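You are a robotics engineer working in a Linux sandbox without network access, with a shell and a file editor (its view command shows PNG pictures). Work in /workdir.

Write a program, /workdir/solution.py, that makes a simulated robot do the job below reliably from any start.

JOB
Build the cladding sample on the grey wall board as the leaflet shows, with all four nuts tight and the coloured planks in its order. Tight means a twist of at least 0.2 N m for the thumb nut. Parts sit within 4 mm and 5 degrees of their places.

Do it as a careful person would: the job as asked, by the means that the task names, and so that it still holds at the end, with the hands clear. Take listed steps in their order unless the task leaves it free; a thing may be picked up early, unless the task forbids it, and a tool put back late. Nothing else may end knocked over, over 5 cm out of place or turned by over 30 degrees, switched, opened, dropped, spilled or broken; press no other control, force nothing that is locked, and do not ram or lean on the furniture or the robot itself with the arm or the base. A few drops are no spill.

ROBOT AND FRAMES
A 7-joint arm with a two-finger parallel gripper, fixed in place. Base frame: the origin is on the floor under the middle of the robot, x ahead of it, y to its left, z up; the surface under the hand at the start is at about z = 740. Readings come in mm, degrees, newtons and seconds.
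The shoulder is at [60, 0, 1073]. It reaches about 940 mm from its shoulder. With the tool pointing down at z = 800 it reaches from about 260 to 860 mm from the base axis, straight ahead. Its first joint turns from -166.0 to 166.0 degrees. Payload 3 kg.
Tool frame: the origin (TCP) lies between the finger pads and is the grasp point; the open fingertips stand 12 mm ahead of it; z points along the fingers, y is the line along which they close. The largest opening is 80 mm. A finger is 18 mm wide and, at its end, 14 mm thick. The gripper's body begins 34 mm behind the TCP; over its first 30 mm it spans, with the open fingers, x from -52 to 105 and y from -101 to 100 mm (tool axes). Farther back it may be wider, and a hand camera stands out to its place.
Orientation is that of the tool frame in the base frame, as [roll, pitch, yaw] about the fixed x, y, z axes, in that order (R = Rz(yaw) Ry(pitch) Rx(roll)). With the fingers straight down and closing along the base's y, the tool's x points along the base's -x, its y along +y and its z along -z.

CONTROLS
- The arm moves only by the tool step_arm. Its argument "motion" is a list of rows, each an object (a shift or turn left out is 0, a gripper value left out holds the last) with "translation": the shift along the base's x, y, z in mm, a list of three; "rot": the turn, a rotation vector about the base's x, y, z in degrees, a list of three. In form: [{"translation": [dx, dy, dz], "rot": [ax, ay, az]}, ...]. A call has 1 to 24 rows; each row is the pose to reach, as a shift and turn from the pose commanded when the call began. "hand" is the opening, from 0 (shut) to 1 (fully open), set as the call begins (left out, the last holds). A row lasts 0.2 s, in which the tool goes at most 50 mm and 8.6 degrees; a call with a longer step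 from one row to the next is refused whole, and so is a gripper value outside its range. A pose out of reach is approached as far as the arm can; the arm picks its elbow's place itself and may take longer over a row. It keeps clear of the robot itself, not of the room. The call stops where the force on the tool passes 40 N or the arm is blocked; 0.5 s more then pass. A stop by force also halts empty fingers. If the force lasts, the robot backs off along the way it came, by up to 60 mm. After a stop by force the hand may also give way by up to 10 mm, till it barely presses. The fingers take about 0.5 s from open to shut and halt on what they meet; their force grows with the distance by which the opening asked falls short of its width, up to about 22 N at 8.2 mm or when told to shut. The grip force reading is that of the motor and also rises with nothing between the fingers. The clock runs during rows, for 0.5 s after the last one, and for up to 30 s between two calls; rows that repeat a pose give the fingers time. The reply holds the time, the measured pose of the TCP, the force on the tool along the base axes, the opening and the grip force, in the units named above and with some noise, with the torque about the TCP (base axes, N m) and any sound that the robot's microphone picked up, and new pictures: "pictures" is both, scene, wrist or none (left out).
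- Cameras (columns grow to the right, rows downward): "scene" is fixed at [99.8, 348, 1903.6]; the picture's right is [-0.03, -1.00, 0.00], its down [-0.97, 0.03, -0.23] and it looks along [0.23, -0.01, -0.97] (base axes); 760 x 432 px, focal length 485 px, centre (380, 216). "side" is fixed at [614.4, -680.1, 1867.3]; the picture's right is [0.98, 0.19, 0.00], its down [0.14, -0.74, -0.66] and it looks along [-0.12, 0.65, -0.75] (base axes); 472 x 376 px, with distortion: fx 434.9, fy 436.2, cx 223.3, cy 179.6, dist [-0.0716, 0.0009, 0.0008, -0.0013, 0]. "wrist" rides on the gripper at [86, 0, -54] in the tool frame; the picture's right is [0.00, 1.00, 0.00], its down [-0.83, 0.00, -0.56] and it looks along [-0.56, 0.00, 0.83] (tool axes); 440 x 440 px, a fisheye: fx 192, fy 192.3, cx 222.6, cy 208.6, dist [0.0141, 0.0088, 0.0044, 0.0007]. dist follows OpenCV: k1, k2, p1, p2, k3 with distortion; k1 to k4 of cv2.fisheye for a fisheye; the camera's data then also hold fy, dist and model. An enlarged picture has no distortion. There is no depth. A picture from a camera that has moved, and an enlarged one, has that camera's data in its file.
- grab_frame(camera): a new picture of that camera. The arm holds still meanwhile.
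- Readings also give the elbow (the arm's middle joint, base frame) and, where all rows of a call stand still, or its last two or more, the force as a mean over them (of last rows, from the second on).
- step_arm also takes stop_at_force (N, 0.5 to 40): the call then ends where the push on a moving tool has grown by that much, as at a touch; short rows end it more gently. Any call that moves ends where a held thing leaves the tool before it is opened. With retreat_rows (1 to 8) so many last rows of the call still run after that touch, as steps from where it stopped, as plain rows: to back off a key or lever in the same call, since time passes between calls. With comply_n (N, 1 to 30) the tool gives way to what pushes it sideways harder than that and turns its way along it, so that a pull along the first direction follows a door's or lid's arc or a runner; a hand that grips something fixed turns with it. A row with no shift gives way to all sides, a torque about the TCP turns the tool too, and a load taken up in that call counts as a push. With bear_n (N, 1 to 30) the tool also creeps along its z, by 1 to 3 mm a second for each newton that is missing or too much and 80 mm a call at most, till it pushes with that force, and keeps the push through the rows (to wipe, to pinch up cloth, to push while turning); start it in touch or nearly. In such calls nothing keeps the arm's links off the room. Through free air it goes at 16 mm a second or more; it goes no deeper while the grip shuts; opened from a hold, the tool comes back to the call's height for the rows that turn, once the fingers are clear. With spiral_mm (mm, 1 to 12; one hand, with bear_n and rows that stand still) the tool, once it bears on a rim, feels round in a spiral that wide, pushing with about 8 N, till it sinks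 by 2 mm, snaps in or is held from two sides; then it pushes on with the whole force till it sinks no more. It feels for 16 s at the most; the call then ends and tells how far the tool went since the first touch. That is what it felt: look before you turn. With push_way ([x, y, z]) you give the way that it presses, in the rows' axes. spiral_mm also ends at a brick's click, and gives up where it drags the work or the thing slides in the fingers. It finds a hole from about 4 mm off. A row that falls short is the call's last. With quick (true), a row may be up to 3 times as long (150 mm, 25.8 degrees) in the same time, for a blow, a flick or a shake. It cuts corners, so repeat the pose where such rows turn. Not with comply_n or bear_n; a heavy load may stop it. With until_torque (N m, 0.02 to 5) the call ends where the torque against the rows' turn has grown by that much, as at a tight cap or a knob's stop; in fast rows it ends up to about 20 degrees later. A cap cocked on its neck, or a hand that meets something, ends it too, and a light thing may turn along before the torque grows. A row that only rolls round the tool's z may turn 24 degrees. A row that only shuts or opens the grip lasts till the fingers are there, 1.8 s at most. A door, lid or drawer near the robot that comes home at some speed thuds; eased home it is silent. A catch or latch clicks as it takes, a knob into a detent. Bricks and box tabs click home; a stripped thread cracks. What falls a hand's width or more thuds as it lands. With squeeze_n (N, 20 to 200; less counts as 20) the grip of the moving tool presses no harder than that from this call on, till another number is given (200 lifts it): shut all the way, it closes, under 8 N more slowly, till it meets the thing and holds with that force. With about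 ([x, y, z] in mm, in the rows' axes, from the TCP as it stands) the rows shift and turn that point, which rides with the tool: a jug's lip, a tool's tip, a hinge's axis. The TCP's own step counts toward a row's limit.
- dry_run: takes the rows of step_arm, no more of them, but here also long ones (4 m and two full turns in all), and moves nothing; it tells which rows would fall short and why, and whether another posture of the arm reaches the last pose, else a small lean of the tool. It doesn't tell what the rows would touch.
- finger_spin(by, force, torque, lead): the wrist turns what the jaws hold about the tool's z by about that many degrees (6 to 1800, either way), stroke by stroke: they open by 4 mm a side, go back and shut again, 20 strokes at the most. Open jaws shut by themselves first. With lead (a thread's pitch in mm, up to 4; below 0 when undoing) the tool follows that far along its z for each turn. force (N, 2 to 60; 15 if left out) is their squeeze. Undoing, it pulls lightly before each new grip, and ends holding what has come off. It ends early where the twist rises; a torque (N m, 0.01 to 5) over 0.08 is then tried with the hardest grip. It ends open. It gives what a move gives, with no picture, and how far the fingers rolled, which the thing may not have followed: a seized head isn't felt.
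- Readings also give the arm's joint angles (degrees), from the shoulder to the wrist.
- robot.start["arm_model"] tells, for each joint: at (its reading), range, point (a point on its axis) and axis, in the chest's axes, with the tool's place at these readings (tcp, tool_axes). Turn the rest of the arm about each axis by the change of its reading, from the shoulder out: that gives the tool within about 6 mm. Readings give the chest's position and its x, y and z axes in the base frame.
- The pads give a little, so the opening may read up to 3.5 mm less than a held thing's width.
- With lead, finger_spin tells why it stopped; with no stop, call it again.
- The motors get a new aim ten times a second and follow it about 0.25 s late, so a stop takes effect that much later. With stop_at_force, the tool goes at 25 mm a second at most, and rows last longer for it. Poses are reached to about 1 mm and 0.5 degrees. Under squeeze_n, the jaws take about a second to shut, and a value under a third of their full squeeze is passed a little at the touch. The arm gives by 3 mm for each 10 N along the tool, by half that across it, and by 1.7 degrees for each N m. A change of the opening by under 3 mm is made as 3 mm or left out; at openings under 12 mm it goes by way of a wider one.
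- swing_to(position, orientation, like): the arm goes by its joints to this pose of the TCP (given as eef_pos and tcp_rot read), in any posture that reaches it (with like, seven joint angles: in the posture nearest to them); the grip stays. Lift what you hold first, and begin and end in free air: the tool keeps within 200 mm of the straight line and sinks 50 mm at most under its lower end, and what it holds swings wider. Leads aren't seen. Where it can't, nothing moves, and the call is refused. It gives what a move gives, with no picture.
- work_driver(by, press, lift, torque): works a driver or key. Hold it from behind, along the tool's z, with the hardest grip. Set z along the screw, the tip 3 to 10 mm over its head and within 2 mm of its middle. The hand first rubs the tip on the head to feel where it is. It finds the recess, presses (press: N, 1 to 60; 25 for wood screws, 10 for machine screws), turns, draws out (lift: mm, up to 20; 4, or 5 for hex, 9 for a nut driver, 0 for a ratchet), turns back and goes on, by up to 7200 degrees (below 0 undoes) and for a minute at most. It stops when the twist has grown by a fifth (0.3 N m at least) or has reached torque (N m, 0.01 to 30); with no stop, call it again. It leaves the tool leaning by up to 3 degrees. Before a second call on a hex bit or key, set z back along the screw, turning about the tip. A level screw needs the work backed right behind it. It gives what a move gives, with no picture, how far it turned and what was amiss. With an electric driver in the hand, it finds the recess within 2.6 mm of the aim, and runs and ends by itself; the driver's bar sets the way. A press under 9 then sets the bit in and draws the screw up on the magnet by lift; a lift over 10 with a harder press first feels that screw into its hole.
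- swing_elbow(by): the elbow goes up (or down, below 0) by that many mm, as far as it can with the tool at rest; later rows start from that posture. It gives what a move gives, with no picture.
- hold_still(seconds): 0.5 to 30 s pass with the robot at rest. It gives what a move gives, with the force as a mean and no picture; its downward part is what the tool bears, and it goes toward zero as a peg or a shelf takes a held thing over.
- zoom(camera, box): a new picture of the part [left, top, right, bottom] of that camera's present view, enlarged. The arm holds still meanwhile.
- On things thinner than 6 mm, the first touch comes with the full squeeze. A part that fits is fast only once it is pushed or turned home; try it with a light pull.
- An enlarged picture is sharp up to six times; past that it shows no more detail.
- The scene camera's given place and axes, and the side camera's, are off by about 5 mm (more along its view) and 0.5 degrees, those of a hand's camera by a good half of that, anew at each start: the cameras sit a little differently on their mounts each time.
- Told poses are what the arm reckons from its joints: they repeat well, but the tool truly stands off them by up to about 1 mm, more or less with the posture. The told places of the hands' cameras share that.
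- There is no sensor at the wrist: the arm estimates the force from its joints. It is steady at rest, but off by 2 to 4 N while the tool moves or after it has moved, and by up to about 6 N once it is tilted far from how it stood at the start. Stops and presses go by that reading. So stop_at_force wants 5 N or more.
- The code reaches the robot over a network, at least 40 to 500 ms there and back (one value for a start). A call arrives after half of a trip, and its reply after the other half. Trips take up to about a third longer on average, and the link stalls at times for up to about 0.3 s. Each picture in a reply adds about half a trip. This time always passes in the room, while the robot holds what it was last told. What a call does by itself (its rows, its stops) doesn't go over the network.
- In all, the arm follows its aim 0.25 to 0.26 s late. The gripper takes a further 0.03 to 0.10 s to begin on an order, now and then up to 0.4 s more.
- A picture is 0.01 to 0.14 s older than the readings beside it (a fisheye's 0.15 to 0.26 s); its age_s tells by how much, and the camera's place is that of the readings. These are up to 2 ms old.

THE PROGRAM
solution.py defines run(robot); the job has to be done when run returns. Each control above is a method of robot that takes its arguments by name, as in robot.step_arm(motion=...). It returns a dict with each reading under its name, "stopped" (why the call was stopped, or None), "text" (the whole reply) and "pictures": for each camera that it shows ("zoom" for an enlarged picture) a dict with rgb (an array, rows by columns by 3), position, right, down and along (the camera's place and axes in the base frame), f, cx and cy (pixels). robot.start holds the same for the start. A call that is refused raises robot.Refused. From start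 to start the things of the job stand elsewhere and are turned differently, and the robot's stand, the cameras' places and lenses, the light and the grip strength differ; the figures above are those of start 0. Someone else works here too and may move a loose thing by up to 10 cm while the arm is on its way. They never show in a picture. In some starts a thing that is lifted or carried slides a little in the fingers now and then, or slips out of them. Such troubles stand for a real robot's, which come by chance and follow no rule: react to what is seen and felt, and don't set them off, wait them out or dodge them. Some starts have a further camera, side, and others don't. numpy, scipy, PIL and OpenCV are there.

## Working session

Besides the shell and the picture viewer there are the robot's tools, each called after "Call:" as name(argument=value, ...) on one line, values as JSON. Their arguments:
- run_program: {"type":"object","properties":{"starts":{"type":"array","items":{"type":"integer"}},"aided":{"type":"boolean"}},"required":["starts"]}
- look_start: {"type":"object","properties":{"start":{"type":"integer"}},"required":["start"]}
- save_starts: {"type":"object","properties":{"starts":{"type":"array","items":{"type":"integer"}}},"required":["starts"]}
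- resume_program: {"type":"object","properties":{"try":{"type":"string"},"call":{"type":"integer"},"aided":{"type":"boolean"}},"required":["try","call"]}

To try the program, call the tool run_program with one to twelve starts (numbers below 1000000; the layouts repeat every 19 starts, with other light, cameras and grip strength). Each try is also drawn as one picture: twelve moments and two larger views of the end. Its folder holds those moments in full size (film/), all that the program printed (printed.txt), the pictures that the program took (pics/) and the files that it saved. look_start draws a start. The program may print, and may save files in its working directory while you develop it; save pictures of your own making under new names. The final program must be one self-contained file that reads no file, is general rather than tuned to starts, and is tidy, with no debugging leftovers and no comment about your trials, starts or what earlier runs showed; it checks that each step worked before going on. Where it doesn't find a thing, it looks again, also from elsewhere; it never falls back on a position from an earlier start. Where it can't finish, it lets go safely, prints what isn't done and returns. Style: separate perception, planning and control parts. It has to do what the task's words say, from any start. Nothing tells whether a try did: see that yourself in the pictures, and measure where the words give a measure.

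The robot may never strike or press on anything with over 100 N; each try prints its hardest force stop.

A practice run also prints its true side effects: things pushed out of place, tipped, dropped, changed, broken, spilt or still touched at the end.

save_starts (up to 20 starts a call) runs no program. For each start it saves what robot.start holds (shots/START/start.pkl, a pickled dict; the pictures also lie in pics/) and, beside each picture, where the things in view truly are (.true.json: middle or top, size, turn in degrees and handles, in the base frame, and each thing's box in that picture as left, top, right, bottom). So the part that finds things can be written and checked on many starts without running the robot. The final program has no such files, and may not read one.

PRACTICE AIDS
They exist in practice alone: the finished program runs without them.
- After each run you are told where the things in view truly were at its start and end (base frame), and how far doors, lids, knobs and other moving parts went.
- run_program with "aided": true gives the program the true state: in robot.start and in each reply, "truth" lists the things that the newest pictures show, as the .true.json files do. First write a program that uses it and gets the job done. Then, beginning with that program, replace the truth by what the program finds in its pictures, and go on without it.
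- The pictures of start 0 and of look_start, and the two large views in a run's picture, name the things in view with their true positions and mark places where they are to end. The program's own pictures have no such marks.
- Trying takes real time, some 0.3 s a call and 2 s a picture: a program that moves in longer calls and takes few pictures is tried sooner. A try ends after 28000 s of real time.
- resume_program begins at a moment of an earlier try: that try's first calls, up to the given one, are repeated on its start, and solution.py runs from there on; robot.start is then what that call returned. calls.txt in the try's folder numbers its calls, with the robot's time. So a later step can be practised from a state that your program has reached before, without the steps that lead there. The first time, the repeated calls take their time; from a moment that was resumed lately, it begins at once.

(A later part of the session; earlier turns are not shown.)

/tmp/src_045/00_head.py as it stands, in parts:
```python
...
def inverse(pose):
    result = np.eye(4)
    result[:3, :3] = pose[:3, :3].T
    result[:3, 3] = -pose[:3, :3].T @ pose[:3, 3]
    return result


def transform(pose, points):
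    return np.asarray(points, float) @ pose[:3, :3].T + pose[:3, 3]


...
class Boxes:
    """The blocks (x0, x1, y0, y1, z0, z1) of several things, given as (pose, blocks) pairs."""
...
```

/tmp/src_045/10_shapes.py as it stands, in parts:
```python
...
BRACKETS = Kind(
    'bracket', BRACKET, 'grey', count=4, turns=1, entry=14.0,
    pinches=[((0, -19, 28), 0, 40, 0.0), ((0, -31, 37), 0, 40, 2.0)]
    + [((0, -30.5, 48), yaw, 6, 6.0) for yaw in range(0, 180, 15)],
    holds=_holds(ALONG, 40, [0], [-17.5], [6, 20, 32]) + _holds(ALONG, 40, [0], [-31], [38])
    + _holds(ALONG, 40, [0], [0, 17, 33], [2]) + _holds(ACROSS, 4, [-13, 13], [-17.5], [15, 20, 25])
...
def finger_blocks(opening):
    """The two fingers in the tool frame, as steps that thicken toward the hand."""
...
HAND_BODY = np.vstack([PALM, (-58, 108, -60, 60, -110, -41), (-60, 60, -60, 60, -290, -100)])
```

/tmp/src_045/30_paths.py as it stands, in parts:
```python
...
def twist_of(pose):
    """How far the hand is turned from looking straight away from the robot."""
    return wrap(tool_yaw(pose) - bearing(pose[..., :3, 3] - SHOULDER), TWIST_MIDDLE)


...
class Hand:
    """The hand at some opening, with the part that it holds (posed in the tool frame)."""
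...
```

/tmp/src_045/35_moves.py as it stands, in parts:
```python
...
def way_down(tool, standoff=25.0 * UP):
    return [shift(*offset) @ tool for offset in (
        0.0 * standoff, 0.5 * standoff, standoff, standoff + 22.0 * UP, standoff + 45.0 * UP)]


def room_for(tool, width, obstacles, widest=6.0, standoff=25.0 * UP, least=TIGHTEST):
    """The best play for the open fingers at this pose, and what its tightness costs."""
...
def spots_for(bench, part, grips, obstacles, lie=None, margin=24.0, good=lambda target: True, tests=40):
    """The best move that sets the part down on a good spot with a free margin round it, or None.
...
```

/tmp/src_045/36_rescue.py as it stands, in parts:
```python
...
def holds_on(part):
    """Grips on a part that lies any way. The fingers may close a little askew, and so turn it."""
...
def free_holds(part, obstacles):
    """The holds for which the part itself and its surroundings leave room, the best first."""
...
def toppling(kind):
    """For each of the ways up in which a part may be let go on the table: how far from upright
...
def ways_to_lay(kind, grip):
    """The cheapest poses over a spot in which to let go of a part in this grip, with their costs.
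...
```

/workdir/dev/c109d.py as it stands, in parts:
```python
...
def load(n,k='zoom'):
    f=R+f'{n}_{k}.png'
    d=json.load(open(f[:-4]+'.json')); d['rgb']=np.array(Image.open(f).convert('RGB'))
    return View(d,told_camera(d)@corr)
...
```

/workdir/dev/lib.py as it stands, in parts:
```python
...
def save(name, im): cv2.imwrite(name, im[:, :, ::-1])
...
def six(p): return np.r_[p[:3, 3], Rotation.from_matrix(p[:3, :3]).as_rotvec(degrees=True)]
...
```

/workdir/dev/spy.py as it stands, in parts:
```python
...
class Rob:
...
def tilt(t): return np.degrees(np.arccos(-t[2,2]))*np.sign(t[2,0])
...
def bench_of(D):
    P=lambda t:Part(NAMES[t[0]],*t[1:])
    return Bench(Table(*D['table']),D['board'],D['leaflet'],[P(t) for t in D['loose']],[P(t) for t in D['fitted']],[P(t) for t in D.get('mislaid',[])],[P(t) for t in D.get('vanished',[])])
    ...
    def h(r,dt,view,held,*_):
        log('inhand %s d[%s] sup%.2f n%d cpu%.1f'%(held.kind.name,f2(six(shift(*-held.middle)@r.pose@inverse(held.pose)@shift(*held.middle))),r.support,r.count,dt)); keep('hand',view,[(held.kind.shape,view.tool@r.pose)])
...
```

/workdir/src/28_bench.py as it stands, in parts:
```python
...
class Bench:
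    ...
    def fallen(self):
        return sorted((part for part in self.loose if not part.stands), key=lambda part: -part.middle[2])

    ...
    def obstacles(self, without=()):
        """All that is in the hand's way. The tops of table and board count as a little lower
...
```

View /workdir/runs/046_start109/film.png

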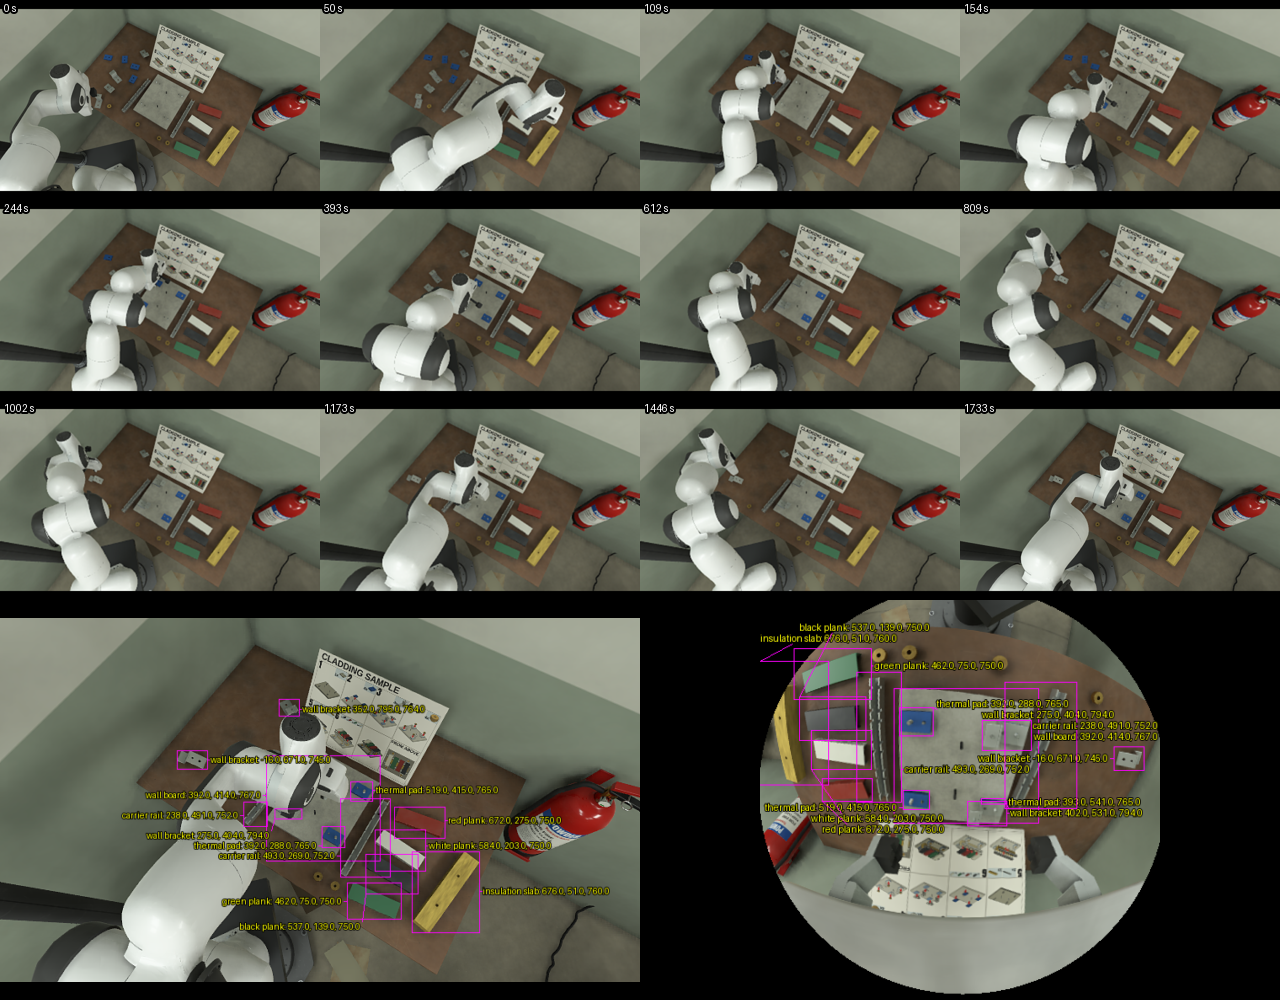

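```bash
cd /workdir; grep -n -i "bracket" src/10_shapes.py; grep -n "^BRACKET = " -A12 src/10_shapes.py; grep -n "^BRACKETS = " -A8 src/10_shapes.py; sed -n '/^\[314/,/^\[381/p' runs/046_start109/events.log | cut -c1-200; sed -n '/^ .316 /,/^ .365 /p' runs/046_start109/calls.log | grep -v swing | cut -c1-210 | grep -E "^ .3(1[6-9]|2|3[01]|5[5-9]|6)"
```

```text
174:BRACKET_PIN = (0.0, -30.5, 40.0)
188:BRACKET = Shape(
263:BRACKETS = Kind(
264:    'bracket', BRACKET, 'grey', count=4, turns=1, entry=14.0,
295:KIT = [SLABS, *PLANKS, RAILS, BRACKETS, PADS, NUTS]
188:BRACKET = Shape(
189-    blocks=[(-20, 20, -15.5, 42.5, 0, 4), (-20, 20, -19.5, -15.5, 0, 40),
190-            (-20, 20, -42.5, -19.5, 36, 40)],
191-    posts=[(0, -30.5, 3, 40, 49, 1.0)],
192-    bores=[(0, 22.5, 4.3, 0, 4), (0, -2.5, 3.3, 0, 4)],
193-    rounding=0.8)
194-NUT = Shape(
195-    posts=[(0, 0, 8, 0, 6, 0), (0, 0, 13.5, 6, 17, 0)],
196-    bores=[(0, 0, 4.3, 0, 17)],
197-    hull=[(-13, 13, -13, 13, 0, 17)])
198-SLAB = _slab(52.0)
199-RAIL = Shape(
200-    blocks=[(-140, 140, -11, 11, 0, 3)]
263:BRACKETS = Kind(
264-    'bracket', BRACKET, 'grey', count=4, turns=1, entry=14.0,
265-    pinches=[((0, -19, 28), 0, 40, 0.0), ((0, -31, 37), 0, 40, 2.0)]
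266-    + [((0, -30.5, 48), yaw, 6, 6.0) for yaw in range(0, 180, 15)],
267-    holds=_holds(ALONG, 40, [0], [-17.5], [6, 20, 32]) + _holds(ALONG, 40, [0], [-31], [38])
268-    + _holds(ALONG, 40, [0], [0, 17, 33], [2]) + _holds(ACROSS, 4, [-13, 13], [-17.5], [15, 20, 25])
269-    + _holds(ACROSS, 62, [-12, 0, 12], [11.5], [2]) + _holds(ACROSS, 27, [-12, 0, 12], [-29], [38])
270-    + _holds(UP, 4, [-12, 12], [12, 33], [2]),
271-    presses=list(itertools.product((-7, 0, 7), (12, 22, 32), (4,))))
[314 518s] round at 123.5 655.4 740.0
[314 518s] FOUND bracket m0.93 mid[33.9 637.8 745.2] up[-0.0 -5.3 -8.5] stands False cpu6.3
[314 518s] take_in cpu0.9 missing []
[314 518s] take_in cpu1.0 missing ['rail']
[314 518s] ADVANCE bracket
[314 518s] rescue roll0 lay incl0 roll0 up[0.0 -5.3 -8.5]
[314 518s] plan bracket table c0.6 tilt-0 tw56 s0.00 w40 p5.0 at 45.2 631.2 765.9 59.3 38.2 621.8 766.2 59.3 cpu0.7
[316 531s] rescue roll0 lay incl0 roll-0 up[0.0 -5.3 -8.5]
[316 531s] plan bracket table c0.6 tilt-0 tw56 s0.00 w40 p5.0 at 45.6 631.2 765.9 59.5 59.4 643.1 766.2 59.5 cpu0.5
[319 538s] feel False off[0.5 -0.2 -0.4] w50.0
[322 541s] feel False off[0.2 -0.0 -0.6] w39.7
[323 542s] feel False off[-0.1 -0.4 -0.5] w39.7
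[326 545s] inhand bracket d[-0.9 0.0 -0.2 0.0 0.0 0.3] sup0.87 n167 cpu0.2
[329 550s] feel False off[0.3 0.0 1.5] w39.7
[331 553s] feel False off[0.3 0.4 0.1] w49.8
[331 553s] SETBACK the bracket was left to settle at 59.8 642.9 765.7 -130.8 -74.5 21.6
[332 554s] feel False off[0.4 0.3 -0.4] w49.8
[353 583s] round at 48.5 649.6 740.0
[353 583s] FOUND bracket m0.94 mid[48.2 649.5 744.6] up[0.0 -5.3 -8.5] stands False cpu5.8
[353 583s] take_in cpu0.3 missing ['rail']
[353 583s] take_in cpu0.4 missing ['rail']
[353 583s] ADVANCE bracket
[353 583s] rescue roll10 lay incl54 roll0 up[-9.1 -0.0 -4.1]
[353 583s] plan bracket table c5.7 tilt-16 tw-30 s0.00 w62 p8.9 at 59.4 642.8 765.4 59.4 65.4 621.5 774.7 39.5 cpu0.6
[357 599s] rescue roll10 lay incl54 roll0 up[-9.1 -0.0 -4.1]
[357 599s] plan bracket table c5.7 tilt-16 tw-30 s0.00 w62 p8.9 at 59.0 642.9 765.4 59.2 65.5 621.4 774.7 39.3 cpu0.6
[360 605s] feel False off[0.3 -0.5 -0.1] w79.8
[363 616s] feel False off[-0.5 0.1 0.2] w80.0
[363 616s] SETBACK the fingers did not get hold of the bracket at 59.0 642.9 765.4 -131.0 -74.4 21.1
[364 617s] feel False off[-0.2 0.1 -0.1] w80.0
[381 640s] round at 47.9 649.6 740.0
```

```bash
cd /workdir; ls runs/046_start109 | grep -E "^v03[0-6]" | grep jpg | tr '\n' ' '; python3 - <<'E'
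import glob
from PIL import Image
fs=sorted(glob.glob('/workdir/runs/046_start109/v0314_round?b.jpg'))+sorted(glob.glob('/workdir/runs/046_start109/v032?_hand.jpg'))+sorted(glob.glob('/workdir/runs/046_start109/v0353_round?b.jpg'))[:3]
S=Image.new('RGB',(1600,800))
for i,f in enumerate(fs[:8]):
    im=Image.open(f); im.thumbnail((400,400)); S.paste(im,(i%4*400,i//4*400))
S.save('/tmp/zs.png')
E
```

```text
v0314_all.jpg v0314_round0a.jpg v0314_round0b.jpg v0314_round1a.jpg v0314_round1b.jpg v0314_round2a.jpg v0314_round2b.jpg v0314_round3a.jpg v0314_round3b.jpg v0326_hand.jpg v0353_all.jpg v0353_round0a.jpg v0353_round0b.jpg v0353_round1a.jpg v0353_round1b.jpg v0353_round2a.jpg v0353_round2b.jpg v0353_round3a.jpg v0353_round3b.jpg 
```

View /tmp/zs.png

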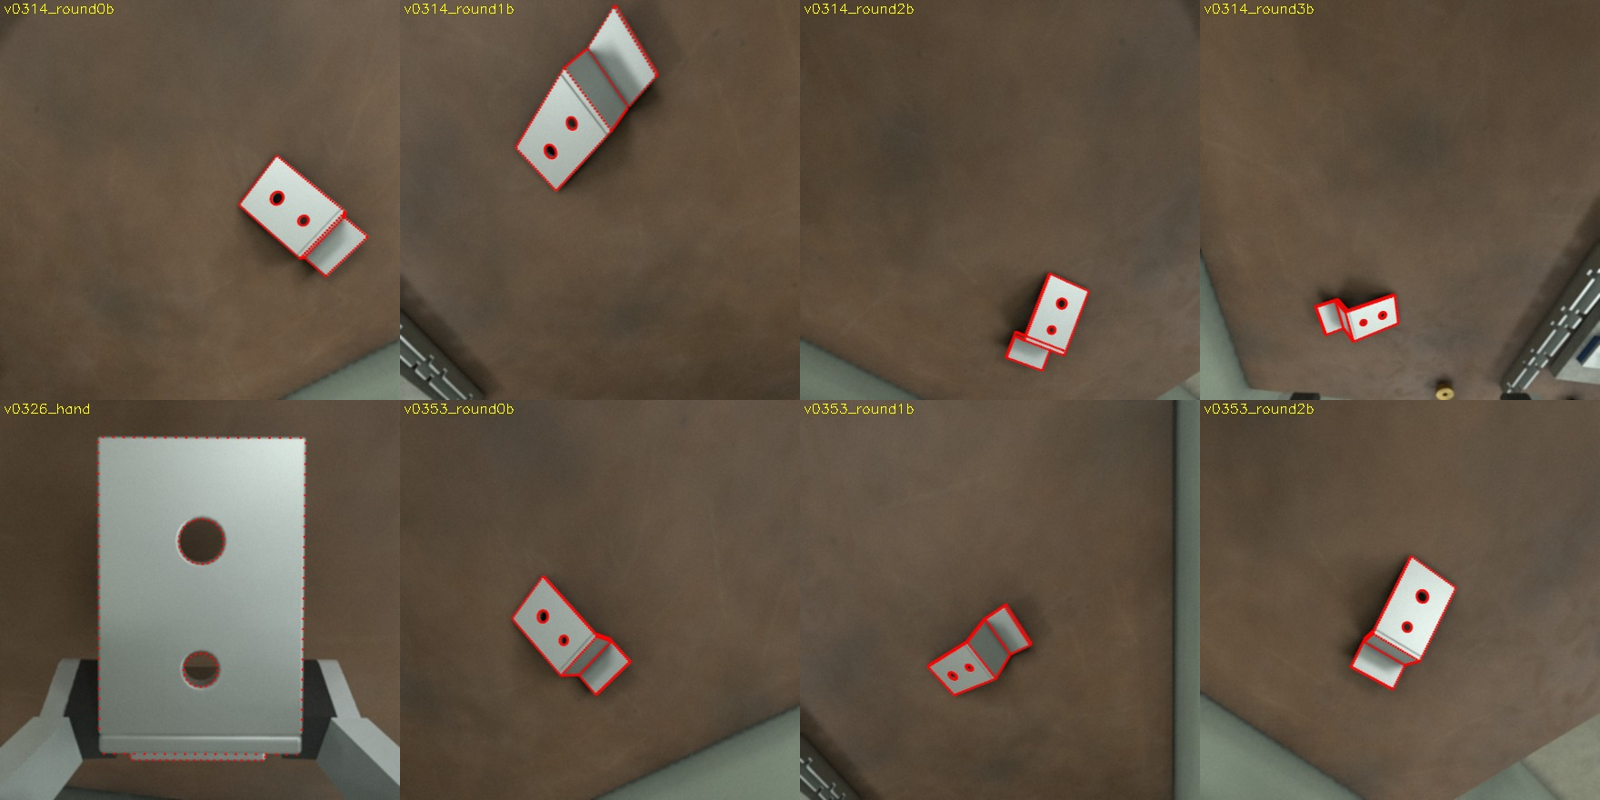

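```bash
cd /workdir; sed -n 1,245p src/35_moves.py; grep -n "def strain" -B12 -A32 src/30_paths.py | cut -d- -f2-
```

```text
# ======================================================================================
# Planning: how to take hold of a part, and where to take it
# ======================================================================================

TILTS = {0: 0.0, 12: 0.6, -12: 0.9, 24: 2.0, -23: 2.4, 33: 3.0, -32: 3.6, 42: 4.5}
PRESS_TILTS = {0: 0.0, 12: 0.4, 22: 0.7, 30: 1.0, 37: 1.2, 45: 3.0}
PRESS_VEERS = {0: 0.0, -25: 0.0, 25: 0.0, -45: 2.0, 45: 2.0}
TIGHTEST = 1.5
NUT_OPENING = 32.0

# A grip's tool pose is in the base frame, and the held part's pose in the tool frame. The play is
# the room beside each open finger; the hand comes in from where it stands back by the stand-off.
Grip = namedtuple('Grip', 'tool held width play cost standoff', defaults=[25.0 * UP])
# A move takes a part to a target pose: a seat on the board, or (seat None) a spot on the table.
Move = namedtuple('Move', 'part grip target seat cost')
# A drag bears on a part with the shut fingers, in the grip's tool pose, and slides it along.
Drag = namedtuple('Drag', 'part grip slide cost')


def grips_on(part):
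    """Grips on an upright part, none reaching below it, regardless of its neighbours."""
    floor = transform(part.pose, part.kind.shape.corners)[:, 2].min()
    tips = block_corners(finger_blocks(0.0)[0])
    grips = []
    for point, closing, width, cost in part.kind.pinches:
        line = part.pose[:3, :3] @ direction(closing)
        for side, tilt in itertools.product((-90.0, 90.0), TILTS):
            tool = tool_pose(transform(part.pose, point), bearing(line) + side, tilt) @ shift(z=-5.0)
            tool = raised(tool, max(0.0, floor + 2.0 - transform(tool, tips)[:, 2].min()))
            grips.append(Grip(tool, inverse(tool) @ part.pose, width, None, cost + TILTS[tilt]))
    return within_reach(grips)


def within_reach(grips):
    loads = strain([grip.tool for grip in grips]) if grips else []
    return [grip._replace(cost=grip.cost + 2.0 * load ** 2)
            for grip, load in zip(grips, loads) if load <= 1.0]


def pin_pinch(bracket, tool):
    """The tool, turned as it is, with its fingertips astride the bracket's pin."""
    tool = moved_to(tool, transform(bracket, BRACKET_PIN) + 5.0 * UP) @ shift(z=-8.0)
    lowest = transform(tool, block_corners(finger_blocks(0.0)[0]))[:, 2].min()
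    return raised(tool, transform(bracket, BRACKET_PIN)[2] + 2.0 - lowest)


def way_down(tool, standoff=25.0 * UP):
    return [shift(*offset) @ tool for offset in (
        0.0 * standoff, 0.5 * standoff, standoff, standoff + 22.0 * UP, standoff + 45.0 * UP)]


def room_for(tool, width, obstacles, widest=6.0, standoff=25.0 * UP, least=TIGHTEST):
    """The best play for the open fingers at this pose, and what its tightness costs."""
    gap = Hand(width + 2 * widest).gap(way_down(tool, standoff), obstacles)
    play = float(np.clip((widest + gap) / 2, TIGHTEST, widest))
    if play < widest:
        narrower = Hand(width + 2 * play).gap(way_down(tool, standoff), obstacles)
        play, gap = (play, narrower) if narrower > gap + 0.1 else (widest, gap)
    room = min(gap, play)
    return play, (0.4 * max(0.0, 4.5 - room) ** 2 if room >= least else np.inf)


def free_grips(part, obstacles):
    """The grips for which the part's surroundings leave room, the best first."""
    grips, itself = [], Boxes([part.solid])
    for grip in grips_on(part):
        play, cost = room_for(grip.tool, grip.width, obstacles)
        if cost < np.inf and Boxes([(grip.tool, HAND_BODY)]).gap(itself) > 2.0:
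            grips.append(grip._replace(play=play, cost=grip.cost + cost))
    return sorted(grips, key=lambda grip: grip.cost)


def turns_of(kind, pose):
    return [pose @ turn('z', 360.0 * i / kind.turns) for i in range(kind.turns)]


def travel_cost(start, goal):
    return (distance(start, goal) + 2.0 * abs(twist_of(start) - twist_of(goal))) / 600.0


def plan_direct(bench, part, seats, obstacles, tool_now=None):
    """The best move that takes the part to one of the seats in one grip, or None."""
    options = []
    for grip, seat in itertools.product(free_grips(part, obstacles), seats):
        for target in turns_of(part.kind, bench.board @ seat):
            tool = target @ inverse(grip.held)
            if part.kind is not NUTS or tool[2, 2] < -0.999:
                cost = grip.cost + 0.5 * abs(twist_of(tool)) / 180.0
                cost += 0.0 if tool_now is None else travel_cost(tool_now, grip.tool)
                options.append((Move(part, grip, target, seat, cost), tool))
    loads = strain([tool for _, tool in options]) if options else []
    ranked = sorted(((move.cost + 3.0 * load ** 2, move, tool)
                     for (move, tool), load in zip(options, loads) if load <= 0.9), key=lambda o: o[0])
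    best = Move(part, None, None, None, np.inf)
    for cost, move, tool in ranked:
        if cost >= best.cost:
            break
        cost += room_for(tool, move.grip.width, obstacles, 4.5, least=-0.5)[1]
        best = move._replace(cost=cost) if cost < best.cost else best
    return best if best.grip else None


def spots_for(bench, part, grips, obstacles, lie=None, margin=24.0, good=lambda target: True, tests=40):
    """The best move that sets the part down on a good spot with a free margin round it, or None.
    The lie is the part's pose over the spot, but for a turn; it is upright if left out."""
    table, grips = bench.table, grips[:6]
    lie = turn('z', bearing(part.pose[:3, 0])) if lie is None else lie
    points = transform(table.pose, grid(table.half.max(), 30.0))
    radii = np.linalg.norm((points - SHOULDER)[:, :2], axis=1)
    points = points[table.holds(points, 45.0) & (radii > 330.0) & (radii < 770.0)]
    yaws = np.arange(-180.0, 180.0, 20.0)
    targets = np.array([flat(*point, yaw) @ lie for point in points for yaw in yaws])
    efforts = np.linalg.norm(points - part.pose[:3, 3], axis=1)[:, None] / 150.0 + np.abs(yaws) / 120.0
    tools = np.array([targets @ inverse(grip.held) for grip in grips])
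    loads = strain(tools).reshape(len(tools), -1) if grips else np.zeros((0, len(targets)))
    costs = efforts.ravel() + 3.0 * loads ** 2 + np.array([grip.cost for grip in grips])[:, None]
    costs[loads > 0.9] = np.inf
    refused = set()
    for index in np.argsort(costs, axis=None)[:8000]:
        which, spot = np.unravel_index(index, costs.shape)
        if costs[which, spot] == np.inf or not tests:
            break
        if spot in refused:
            continue
        grip, target = grips[which], targets[spot]
        if not _is_free(table, part.kind.shape, target, obstacles, margin):
            refused.add(spot)
        elif room_for(tools[which, spot], grip.width, obstacles, 4.5)[1] < 1.0:
            tests -= 1
            if good(target):
                return Move(part, grip, target, None, costs[which, spot])
            refused.add(spot)
    return None


def _is_free(table, shape, pose, obstacles, margin):
    level = flat(*pose[:2, 3], TABLE_Z, bearing(pose[:3, np.argmin(np.abs(pose[2, :2]))]))
    corners = transform(inverse(level) @ pose, shape.corners)
    low, high = corners.min(0), corners.max(0)
    space = (low[0] - margin, high[0] + margin, low[1] - margin, high[1] + margin, 1.0, high[2] + 30.0)
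    return (table.holds(transform(pose, shape.corners), margin).all()
            and Boxes([(level, [space])]).gap(obstacles) > 0.0)


def plan_regrip(bench, part, seats):
    """A move to a spot on the table from where the part can go straight to a seat."""
    obstacles = bench.obstacles(without=[part])

    def good(target):
        move = plan_direct(bench, Part(part.kind, target), seats, obstacles)
        return move is not None and move.cost < 5.0

    return spots_for(bench, part, free_grips(part, obstacles), obstacles, good=good)


def presses_on(part, obstacles):
    """Poses, as grips of no width, in which the shut fingertips bear on the part; the best first.
    Each comes with the point that it bears on."""
    tips = fingertip_corners(0.0)
    away, options = bearing(part.middle - SHOULDER), []
    for tilt, aside, roll in itertools.product(PRESS_TILTS, PRESS_VEERS, range(0, 360, 30)):
        axes = turn('z', away + aside) @ turn('y', 180.0 - tilt) @ turn('z', roll - aside)
        corners = transform(axes, tips)
        lowest = corners[corners[:, 2] < corners[:, 2].min() + 1.0].mean(0)
        for point in transform(part.pose, np.reshape(part.kind.presses, (-1, 3))):
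            cost = PRESS_TILTS[tilt] + PRESS_VEERS[aside] + abs(axes[2, 1]) * 3.0
            cost += np.linalg.norm(point - part.middle) / 60.0
            options.append((Grip(moved_to(axes, point - lowest), None, 0.0, 0.0, cost), point))
    loads = strain([press.tool for press, _ in options]) if options else []
    options = [(press._replace(cost=press.cost + 3.0 * load ** 2), point)
               for (press, point), load in zip(options, loads) if load <= 1.0]
    hand, itself = Hand(0.0), Boxes([part.solid])
    clear = ((press, point) for press, point in sorted(options, key=lambda option: option[0].cost)
             if hand.gap(way_down(raised(press.tool, 5.0)), itself) > 4.0
             and hand.gap(way_down(press.tool), obstacles) > 5.0)
    return list(itertools.islice(clear, 25))


def along(pose, slide, count=9):
    return [shift(*part * slide) @ pose for part in np.linspace(0.0, 1.0, count)]


def stays_upright(part, point, slide):
    """Whether the part slides rather than tips over when it is dragged by this point."""
    centre = point + (point[2] - TABLE_Z) * (0.7 * unit(slide) - UP) + 3.0 * UP
    return blocks_hold(part.kind.shape.hull - (-3, 3, -3, 3, 0, 0),
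                       transform(inverse(part.pose), [centre]))[0]


def plan_drag(bench, part, obstacles):
    """The best drag that takes the part to where it can be gripped better, or None."""
    presses, shape = presses_on(part, obstacles), part.kind.shape
    present = min((grip.cost for grip in free_grips(part, obstacles)), default=np.inf)
    needed = min(Boxes([(raised(part.pose, 5.0), shape.hull)]).gap(obstacles), 8.0) - 0.5
    best = Drag(part, None, None, np.inf)
    for length, heading in itertools.product((35, 60, 90, 125, 170), range(0, 360, 15)) if presses else ():
        slide = length * direction(heading)
        swept = [(raised(pose, 5.0), shape.hull) for pose in along(part.pose, slide)]
        moved = Part(part.kind, shift(*slide) @ part.pose)
        effort = length / 70.0
        if (effort >= best.cost or Boxes(swept).gap(obstacles) < needed
                or not bench.table.holds(transform(moved.pose, shape.corners), 10.0).all()):
            continue
        grips = free_grips(moved, obstacles)
        for press, point in presses if grips and grips[0].cost < present - 1.0 else ():
            cost, tools = effort + grips[0].cost + press.cost, along(press.tool, slide)
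            if cost >= best.cost:
                break
            if (stays_upright(part, point, slide) and strain(tools).max() <= 1.0
                    and Hand(0.0).gap(tools + way_down(tools[-1]), obstacles) > 5.0):
                best = Drag(part, press, slide, cost)
    return best if best.grip else None


def spaces_wanted(bench, part):
    """The spaces that the ways of getting at the part would take up if it had no neighbours."""
    fixed = bench.obstacles(without=bench.loose)
    for grip in (free_grips if part.is_upright else free_holds)(part, fixed)[:8]:
        yield Hand(grip.width + 2 * grip.play).boxes(way_down(grip.tool, grip.standoff))
    drag = part.stands and plan_drag(bench, part, fixed)
    if drag:
        tools = along(drag.grip.tool, drag.slide)
        held = Part(part.kind, inverse(tools[0]) @ part.pose)
        yield Hand(FULL_OPENING, held).boxes(way_down(tools[0]) + tools + way_down(tools[-1]))


def plan_clearing(bench, part):
    """A move that takes away a neighbour which keeps the hand from the part."""
    for space in spaces_wanted(bench, part):
        for other in bench.loose:
            if other is part or not other.stands or space.gap(Boxes([other.solid])) > 8.0:
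                continue
            obstacles = bench.obstacles(without=[other])
            move = spots_for(bench, other, free_grips(other, obstacles), obstacles, tests=1000,
                             good=lambda target: space.gap(Boxes([(target, other.kind.shape.hull)])) > 12.0)
            move = move or plan_drag(bench, other, obstacles)
            if move:
                return move
    return None


def plan_move(bench, kind, seats, tool_now):
    """The next move or drag toward getting a part of this kind onto one of the seats, or None."""
HIGHEST = 1080.0
ROOMY = 12.0


def _dot(first, second):
    return (first * second).sum(1, keepdims=True)


def _across(vectors, axes):
    return unit(vectors - _dot(vectors, axes) * axes)


23:def strain(poses):
    """For each tool pose, how near it takes the arm, with its elbow up, to a limit: 0 is easy,
    and above 1 is out of bounds. A nearly straight wrist cannot lean the tool sideways."""
    poses = np.reshape(poses, (-1, 4, 4))
    fingers, camera = poses[:, :3, 2], poses[:, :3, 0]
    flange = poses[:, :3, 3] - HAND_LENGTH * fingers - SHOULDER
    wrist = flange
    for _ in range(4):
        span = np.linalg.norm(wrist, axis=1, keepdims=True)
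        ahead, above = unit(wrist), _across(UP[None], unit(wrist))
        cosine = (span ** 2 + FOREARM ** 2 - UPPER_ARM ** 2) / (2 * span * FOREARM)
        forearm_dip = np.degrees(np.arccos(np.clip(cosine, -1, 1))) + FOREARM_KINK
        tool_dip = np.degrees(np.arctan2(-_dot(fingers, above), _dot(fingers, ahead)))
        dip = np.radians(np.minimum(forearm_dip, tool_dip - 20.0))
        inward = -_across(np.cos(dip) * ahead - np.sin(dip) * above, fingers)
        wrist = flange + WRIST_OFFSET * inward
    bend = tool_dip - forearm_dip
    lean = np.degrees(np.arcsin(np.abs(_dot(fingers, np.cross(ahead, above)))))
    twist = np.degrees(np.arctan2(_dot(np.cross(camera, inward), fingers), _dot(inward, camera)))
    radius = np.linalg.norm(poses[:, :2, 3] - SHOULDER[:2], axis=1, keepdims=True)
    wound = np.maximum(np.abs(wrap(twist - TWIST_MIDDLE)), np.abs(twist_of(poses) - TWIST_MIDDLE)[:, None])
    return np.max([0.0 * span, (span - 675.0) / 39.0, (300.0 - radius) / 55.0, -bend / 20.0,
                   (lean - 3.0) / (1.3 * np.maximum(bend, 0.0) + 5.0), (wound - 115.0) / 38.0], axis=0)[:, 0]


def twist_of(pose):
    """How far the hand is turned from looking straight away from the robot."""
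    return wrap(tool_yaw(pose) - bearing(pose[..., :3, 3] - SHOULDER), TWIST_MIDDLE)


def between(start, end, step):
    """Poses on a straight line, turning the way round that the wrist's range allows."""
    yaws = [bearing(pose[:3, 3] - SHOULDER) + twist_of(pose) for pose in (start, end)]
```

```bash
cd /workdir; cat > dev/ub.py <<'E'
import sys; sys.path.insert(0,'dev')
import spy
from lib import *
D=pickle.load(open(sys.argv[1],'rb')); b=spy.bench_of(D)
part=b.fallen()[0]; ob=b.obstacles(without=[part])
print(part.kind.shape.mass_centre, six(part.pose))
al=holds_on(part); fr=free_holds(part,ob)
from collections import Counter
print('reach',sorted(Counter((g.width,round(spy.tilt(g.tool))) for g in al).items()))
print('free',sorted(Counter((g.width,round(spy.tilt(g.tool))) for g in fr).items()))
opts=sorted([(g.cost+c,g,l) for g in fr for c,l in ways_to_lay(part.kind,g)],key=lambda o:o[0])
print(len(opts))
for c,g,l in opts[:25]:
    t=l@inverse(g.held)
    m=spots_for(b,part,[g],ob,l,40.)
    print('%.1f w%d hold %.0f tw%.0f lay %.0f up %s drop %.0f'%(c,g.width,spy.tilt(g.tool),twist_of(g.tool),np.degrees(np.arccos(-t[2,2]))*np.sign(t[2,0]),l[2,:3].round(2),transform(l,part.kind.shape.skin)[:,2].min()),bool(m))
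leans,falls=toppling(BRACKETS)
for a in range(-180,180,10):
    i=(WAYS_UP@np.array([0,-np.sin(np.radians(a)),np.cos(np.radians(a))])).argmax(); print(a,round(leans[i]),end=' | ')
E
python3 dev/ub.py runs/046_start109/s0314.pkl; grep -n "^PALM" -A8 src/10_shapes.py
```

```text
[ 0.   -5.62 15.28] [  45.18  631.18  765.88 -130.81  -74.45   21.74]
reach [((4, -43), 6), ((4, -38), 6), ((4, -36), 6), ((4, -34), 3), ((4, -32), 6), ((4, -30), 12), ((4, -24), 12), ((4, -23), 9), ((4, -20), 12), ((4, -16), 12), ((4, -10), 12), ((4, 16), 12), ((4, 23), 9), ((4, 26), 12), ((4, 31), 12), ((4, 34), 12), ((4, 38), 6), ((4, 39), 6), ((4, 42), 6), ((4, 45), 12), ((4, 50), 6), ((27, -10), 6), ((40, -37), 2), ((40, -32), 4), ((40, -31), 4), ((40, -25), 8), ((40, -22), 20), ((40, -17), 8), ((40, -12), 23), ((40, 0), 14), ((40, 12), 14), ((40, 17), 8), ((40, 24), 14), ((40, 25), 4), ((40, 27), 8), ((40, 32), 4), ((40, 33), 14), ((40, 35), 8), ((40, 39), 4), ((40, 41), 14), ((40, 42), 8), ((40, 46), 4), ((62, -32), 6), ((62, -24), 6), ((62, -16), 6), ((62, -10), 6), ((62, 16), 6), ((62, 26), 6), ((62, 34), 3), ((62, 42), 3)]
free [((40, -32), 1), ((40, -31), 4), ((40, -25), 8), ((40, -22), 20), ((40, -17), 8), ((40, -12), 23), ((40, 0), 14), ((40, 12), 12), ((40, 17), 6), ((40, 24), 2), ((40, 25), 3), ((40, 27), 1)]
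408
30.1 w40 hold -0 tw56 lay -0 up [ 0.   -0.53 -0.85] drop 0 True
30.1 w40 hold -0 tw56 lay -0 up [-0.   -0.53 -0.85] drop 0 True
30.1 w40 hold -0 tw58 lay -0 up [ 0.   -0.53 -0.85] drop 0 True
30.2 w40 hold -0 tw58 lay -0 up [-0.   -0.53 -0.85] drop 0 True
30.2 w40 hold -0 tw57 lay -0 up [ 0.   -0.53 -0.85] drop 0 True
30.2 w40 hold -0 tw57 lay -0 up [-0.   -0.53 -0.85] drop 0 True
30.4 w40 hold -0 tw56 lay -0 up [-0.   -0.53 -0.85] drop 0 True
30.4 w40 hold -0 tw56 lay -0 up [ 0.   -0.53 -0.85] drop 0 True
30.5 w40 hold -0 tw59 lay -0 up [ 0.   -0.53 -0.85] drop 0 True
30.5 w40 hold -0 tw59 lay -0 up [-0.   -0.53 -0.85] drop 0 True
30.7 w40 hold -0 tw55 lay -0 up [ 0.   -0.53 -0.85] drop 0 True
30.7 w40 hold -0 tw55 lay -0 up [-0.   -0.53 -0.85] drop 0 True
31.2 w40 hold 12 tw56 lay 15 up [ 0.   -0.49 -0.87] drop 0 True
31.2 w40 hold 12 tw56 lay 15 up [-0.   -0.49 -0.87] drop 0 True
31.2 w40 hold 12 tw58 lay 15 up [ 0.   -0.49 -0.87] drop 0 True
31.2 w40 hold 12 tw58 lay 15 up [-0.   -0.49 -0.87] drop -0 True
31.2 w40 hold 12 tw57 lay 15 up [ 0.   -0.49 -0.87] drop 0 True
31.2 w40 hold -0 tw56 lay 15 up [ 0.   -0.3  -0.95] drop 0 True
31.3 w40 hold 12 tw57 lay 15 up [-0.   -0.49 -0.87] drop -0 True
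31.3 w40 hold -0 tw56 lay 15 up [-0.   -0.3  -0.95] drop 0 True
31.3 w40 hold -0 tw56 lay -15 up [ 0.   -0.74 -0.68] drop 0 True
31.3 w40 hold -0 tw56 lay -15 up [ 0.   -0.74 -0.68] drop 0 True
31.3 w40 hold -12 tw56 lay -15 up [ 0.   -0.58 -0.82] drop 0 True
31.3 w40 hold -0 tw58 lay 15 up [ 0.   -0.3  -0.95] drop 0 True
31.3 w40 hold -12 tw56 lay -15 up [-0.   -0.58 -0.82] drop 0 True
-180 148 | -170 148 | -160 148 | -150 148 | -140 148 | -130 138 | -120 138 | -110 58 | -100 58 | -90 57 | -80 58 | -70 58 | -60 58 | -50 58 | -40 57 | -30 1 | -20 1 | -10 1 | 0 1 | 10 1 | 20 1 | 30 1 | 40 1 | 50 1 | 60 1 | 70 148 | 80 148 | 90 148 | 100 148 | 110 148 | 120 148 | 130 148 | 140 148 | 150 148 | 160 148 | 170 148 | 358:PALM = np.array([(-22, 22, -102, 102, -42, -34), (-32, 32, -103, 103, -100, -42)], float)
359-HAND_BODY = np.vstack([PALM, (-58, 108, -60, 60, -110, -41), (-60, 60, -60, 60, -290, -100)])
360-
```

```bash
cd /workdir; sed -n '/^class Hand/,/^$/p' src/10_shapes.py | head -5; sed -n '355,420p' src/10_shapes.py; cat > dev/ub2.py <<'E'
import sys; sys.path.insert(0,'dev')
import spy
from lib import *
D=pickle.load(open(sys.argv[1],'rb')); b=spy.bench_of(D)
part=b.fallen()[0]; ob=b.obstacles(without=[part]); blocks=part.kind.shape.blocks
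print(b.table.half,b.table.walls,transform(inverse(b.table.pose),part.middle))
for g in holds_on(part):
    if g.width==40 and abs(g.tool[2,1])<.01 and abs(spy.tilt(g.tool))>23:
        a=Boxes([(np.eye(4), finger_blocks(g.width + 2.0))]).gap(Boxes([(g.held, blocks)]))
        play,cost=room_for(g.tool,g.width+2*g.play,ob,5.0,g.standoff); h=Hand(g.width+2*(g.play+play))
        print(round(spy.tilt(g.tool)),round(twist_of(g.tool)),inverse(g.held)[:3,3].round(),'%.1f'%a,'%.1f'%cost,'%.1f'%h.gap(way_down(g.tool,g.standoff),Boxes([(part.pose,blocks)])),'low %.1f'%(Boxes([(g.tool,HAND_BODY)]).gap(Boxes([(b.table.pose,[(-2000,2000,-2000,2000,-100,0)])]),60.)))
E
python3 dev/ub2.py runs/046_start109/s0314.pkl
```

```text
        return self.points, self.tangents


PALM = np.array([(-22, 22, -102, 102, -42, -34), (-32, 32, -103, 103, -100, -42)], float)
HAND_BODY = np.vstack([PALM, (-58, 108, -60, 60, -110, -41), (-60, 60, -60, 60, -290, -100)])

[558.08 345.95] [(0, 1), (-1, 0)] [-391.69 -168.5     5.18]
24 56 [  0. -22.   3.] 1.0 inf 5.0 low 48.5
33 56 [  0. -22.   4.] 1.0 inf 5.0 low 37.0
41 56 [  0. -22.   5.] 1.0 inf 5.0 low 26.7
24 56 [  0. -22.   3.] 1.0 inf 5.0 low 48.6
33 56 [  0. -22.   4.] 1.0 inf 5.0 low 37.2
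41 56 [  0. -22.   5.] 1.0 inf 5.0 low 26.8
24 56 [ -0. -22.  17.] 1.0 inf 5.0 low 36.6
33 56 [ -0. -22.  18.] 1.0 inf 5.0 low 25.2
41 56 [ -0. -22.  19.] 1.0 inf 5.0 low 14.9
24 56 [  0. -22.  17.] 1.0 inf 5.0 low 36.8
33 56 [  0. -22.  18.] 1.0 inf 5.0 low 25.3
41 56 [  0. -22.  19.] 1.0 inf 5.0 low 15.0
24 55 [ -0. -24.  26.] 1.0 inf 5.0 low 30.2
33 55 [  0. -24.  26.] 1.0 inf 5.0 low 19.4
41 55 [  0. -25.  27.] 1.0 inf 5.0 low 9.5
24 55 [  0. -24.  26.] 1.0 inf 5.0 low 30.2
33 55 [  0. -24.  26.] 1.0 inf 5.0 low 19.5
41 55 [  0. -25.  27.] 1.0 inf 5.0 low 9.6
24 54 [ -0. -36.  34.] 1.0 inf 5.0 low 30.2
33 54 [  0. -37.  34.] 1.0 inf 5.0 low 19.4
41 54 [  0. -37.  34.] 1.0 inf 5.0 low 9.5
24 54 [  0. -36.  34.] 1.0 inf 5.0 low 30.2
33 54 [  0. -37.  34.] 1.0 inf 5.0 low 19.5
41 54 [  0. -37.  34.] 1.0 inf 5.0 low 9.6
24 58 [ 0. -4. -1.] 1.0 inf 5.0 low 42.5
33 58 [ 0. -5. -0.] 1.0 inf 5.0 low 31.0
41 58 [ 0. -5.  1.] 1.0 inf 5.0 low 20.7
24 58 [ 0. -4. -1.] 1.0 inf 5.0 low 42.6
33 58 [ 0. -5. -0.] 1.0 inf 5.0 low 31.2
41 58 [ 0. -5.  1.] 1.0 inf 5.0 low 20.9
24 59 [-0. 13. -1.] 1.0 inf 5.0 low 33.4
33 59 [-0. 12. -0.] 1.0 inf 5.0 low 22.0
41 59 [-0. 12.  1.] 1.0 inf -1.2 low 11.6
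24 59 [ 0. 13. -1.] 1.0 inf 5.0 low 33.5
33 59 [ 0. 12. -0.] 1.0 inf 5.0 low 22.1
41 59 [ 0. 12.  1.] 1.0 inf -1.3 low 11.8
24 60 [ 0. 26. -5.] 1.0 3.2 5.0 low 30.2
33 60 [ 0. 25. -5.] 1.0 inf -0.6 low 19.4
41 60 [ 0. 25. -5.] 1.0 inf -5.8 low 9.5
24 60 [ 0. 26. -5.] 1.0 2.9 5.0 low 30.2
33 60 [ 0. 25. -5.] 1.0 inf -0.7 low 19.5
41 60 [ 0. 25. -5.] 1.0 inf -5.9 low 9.6
```

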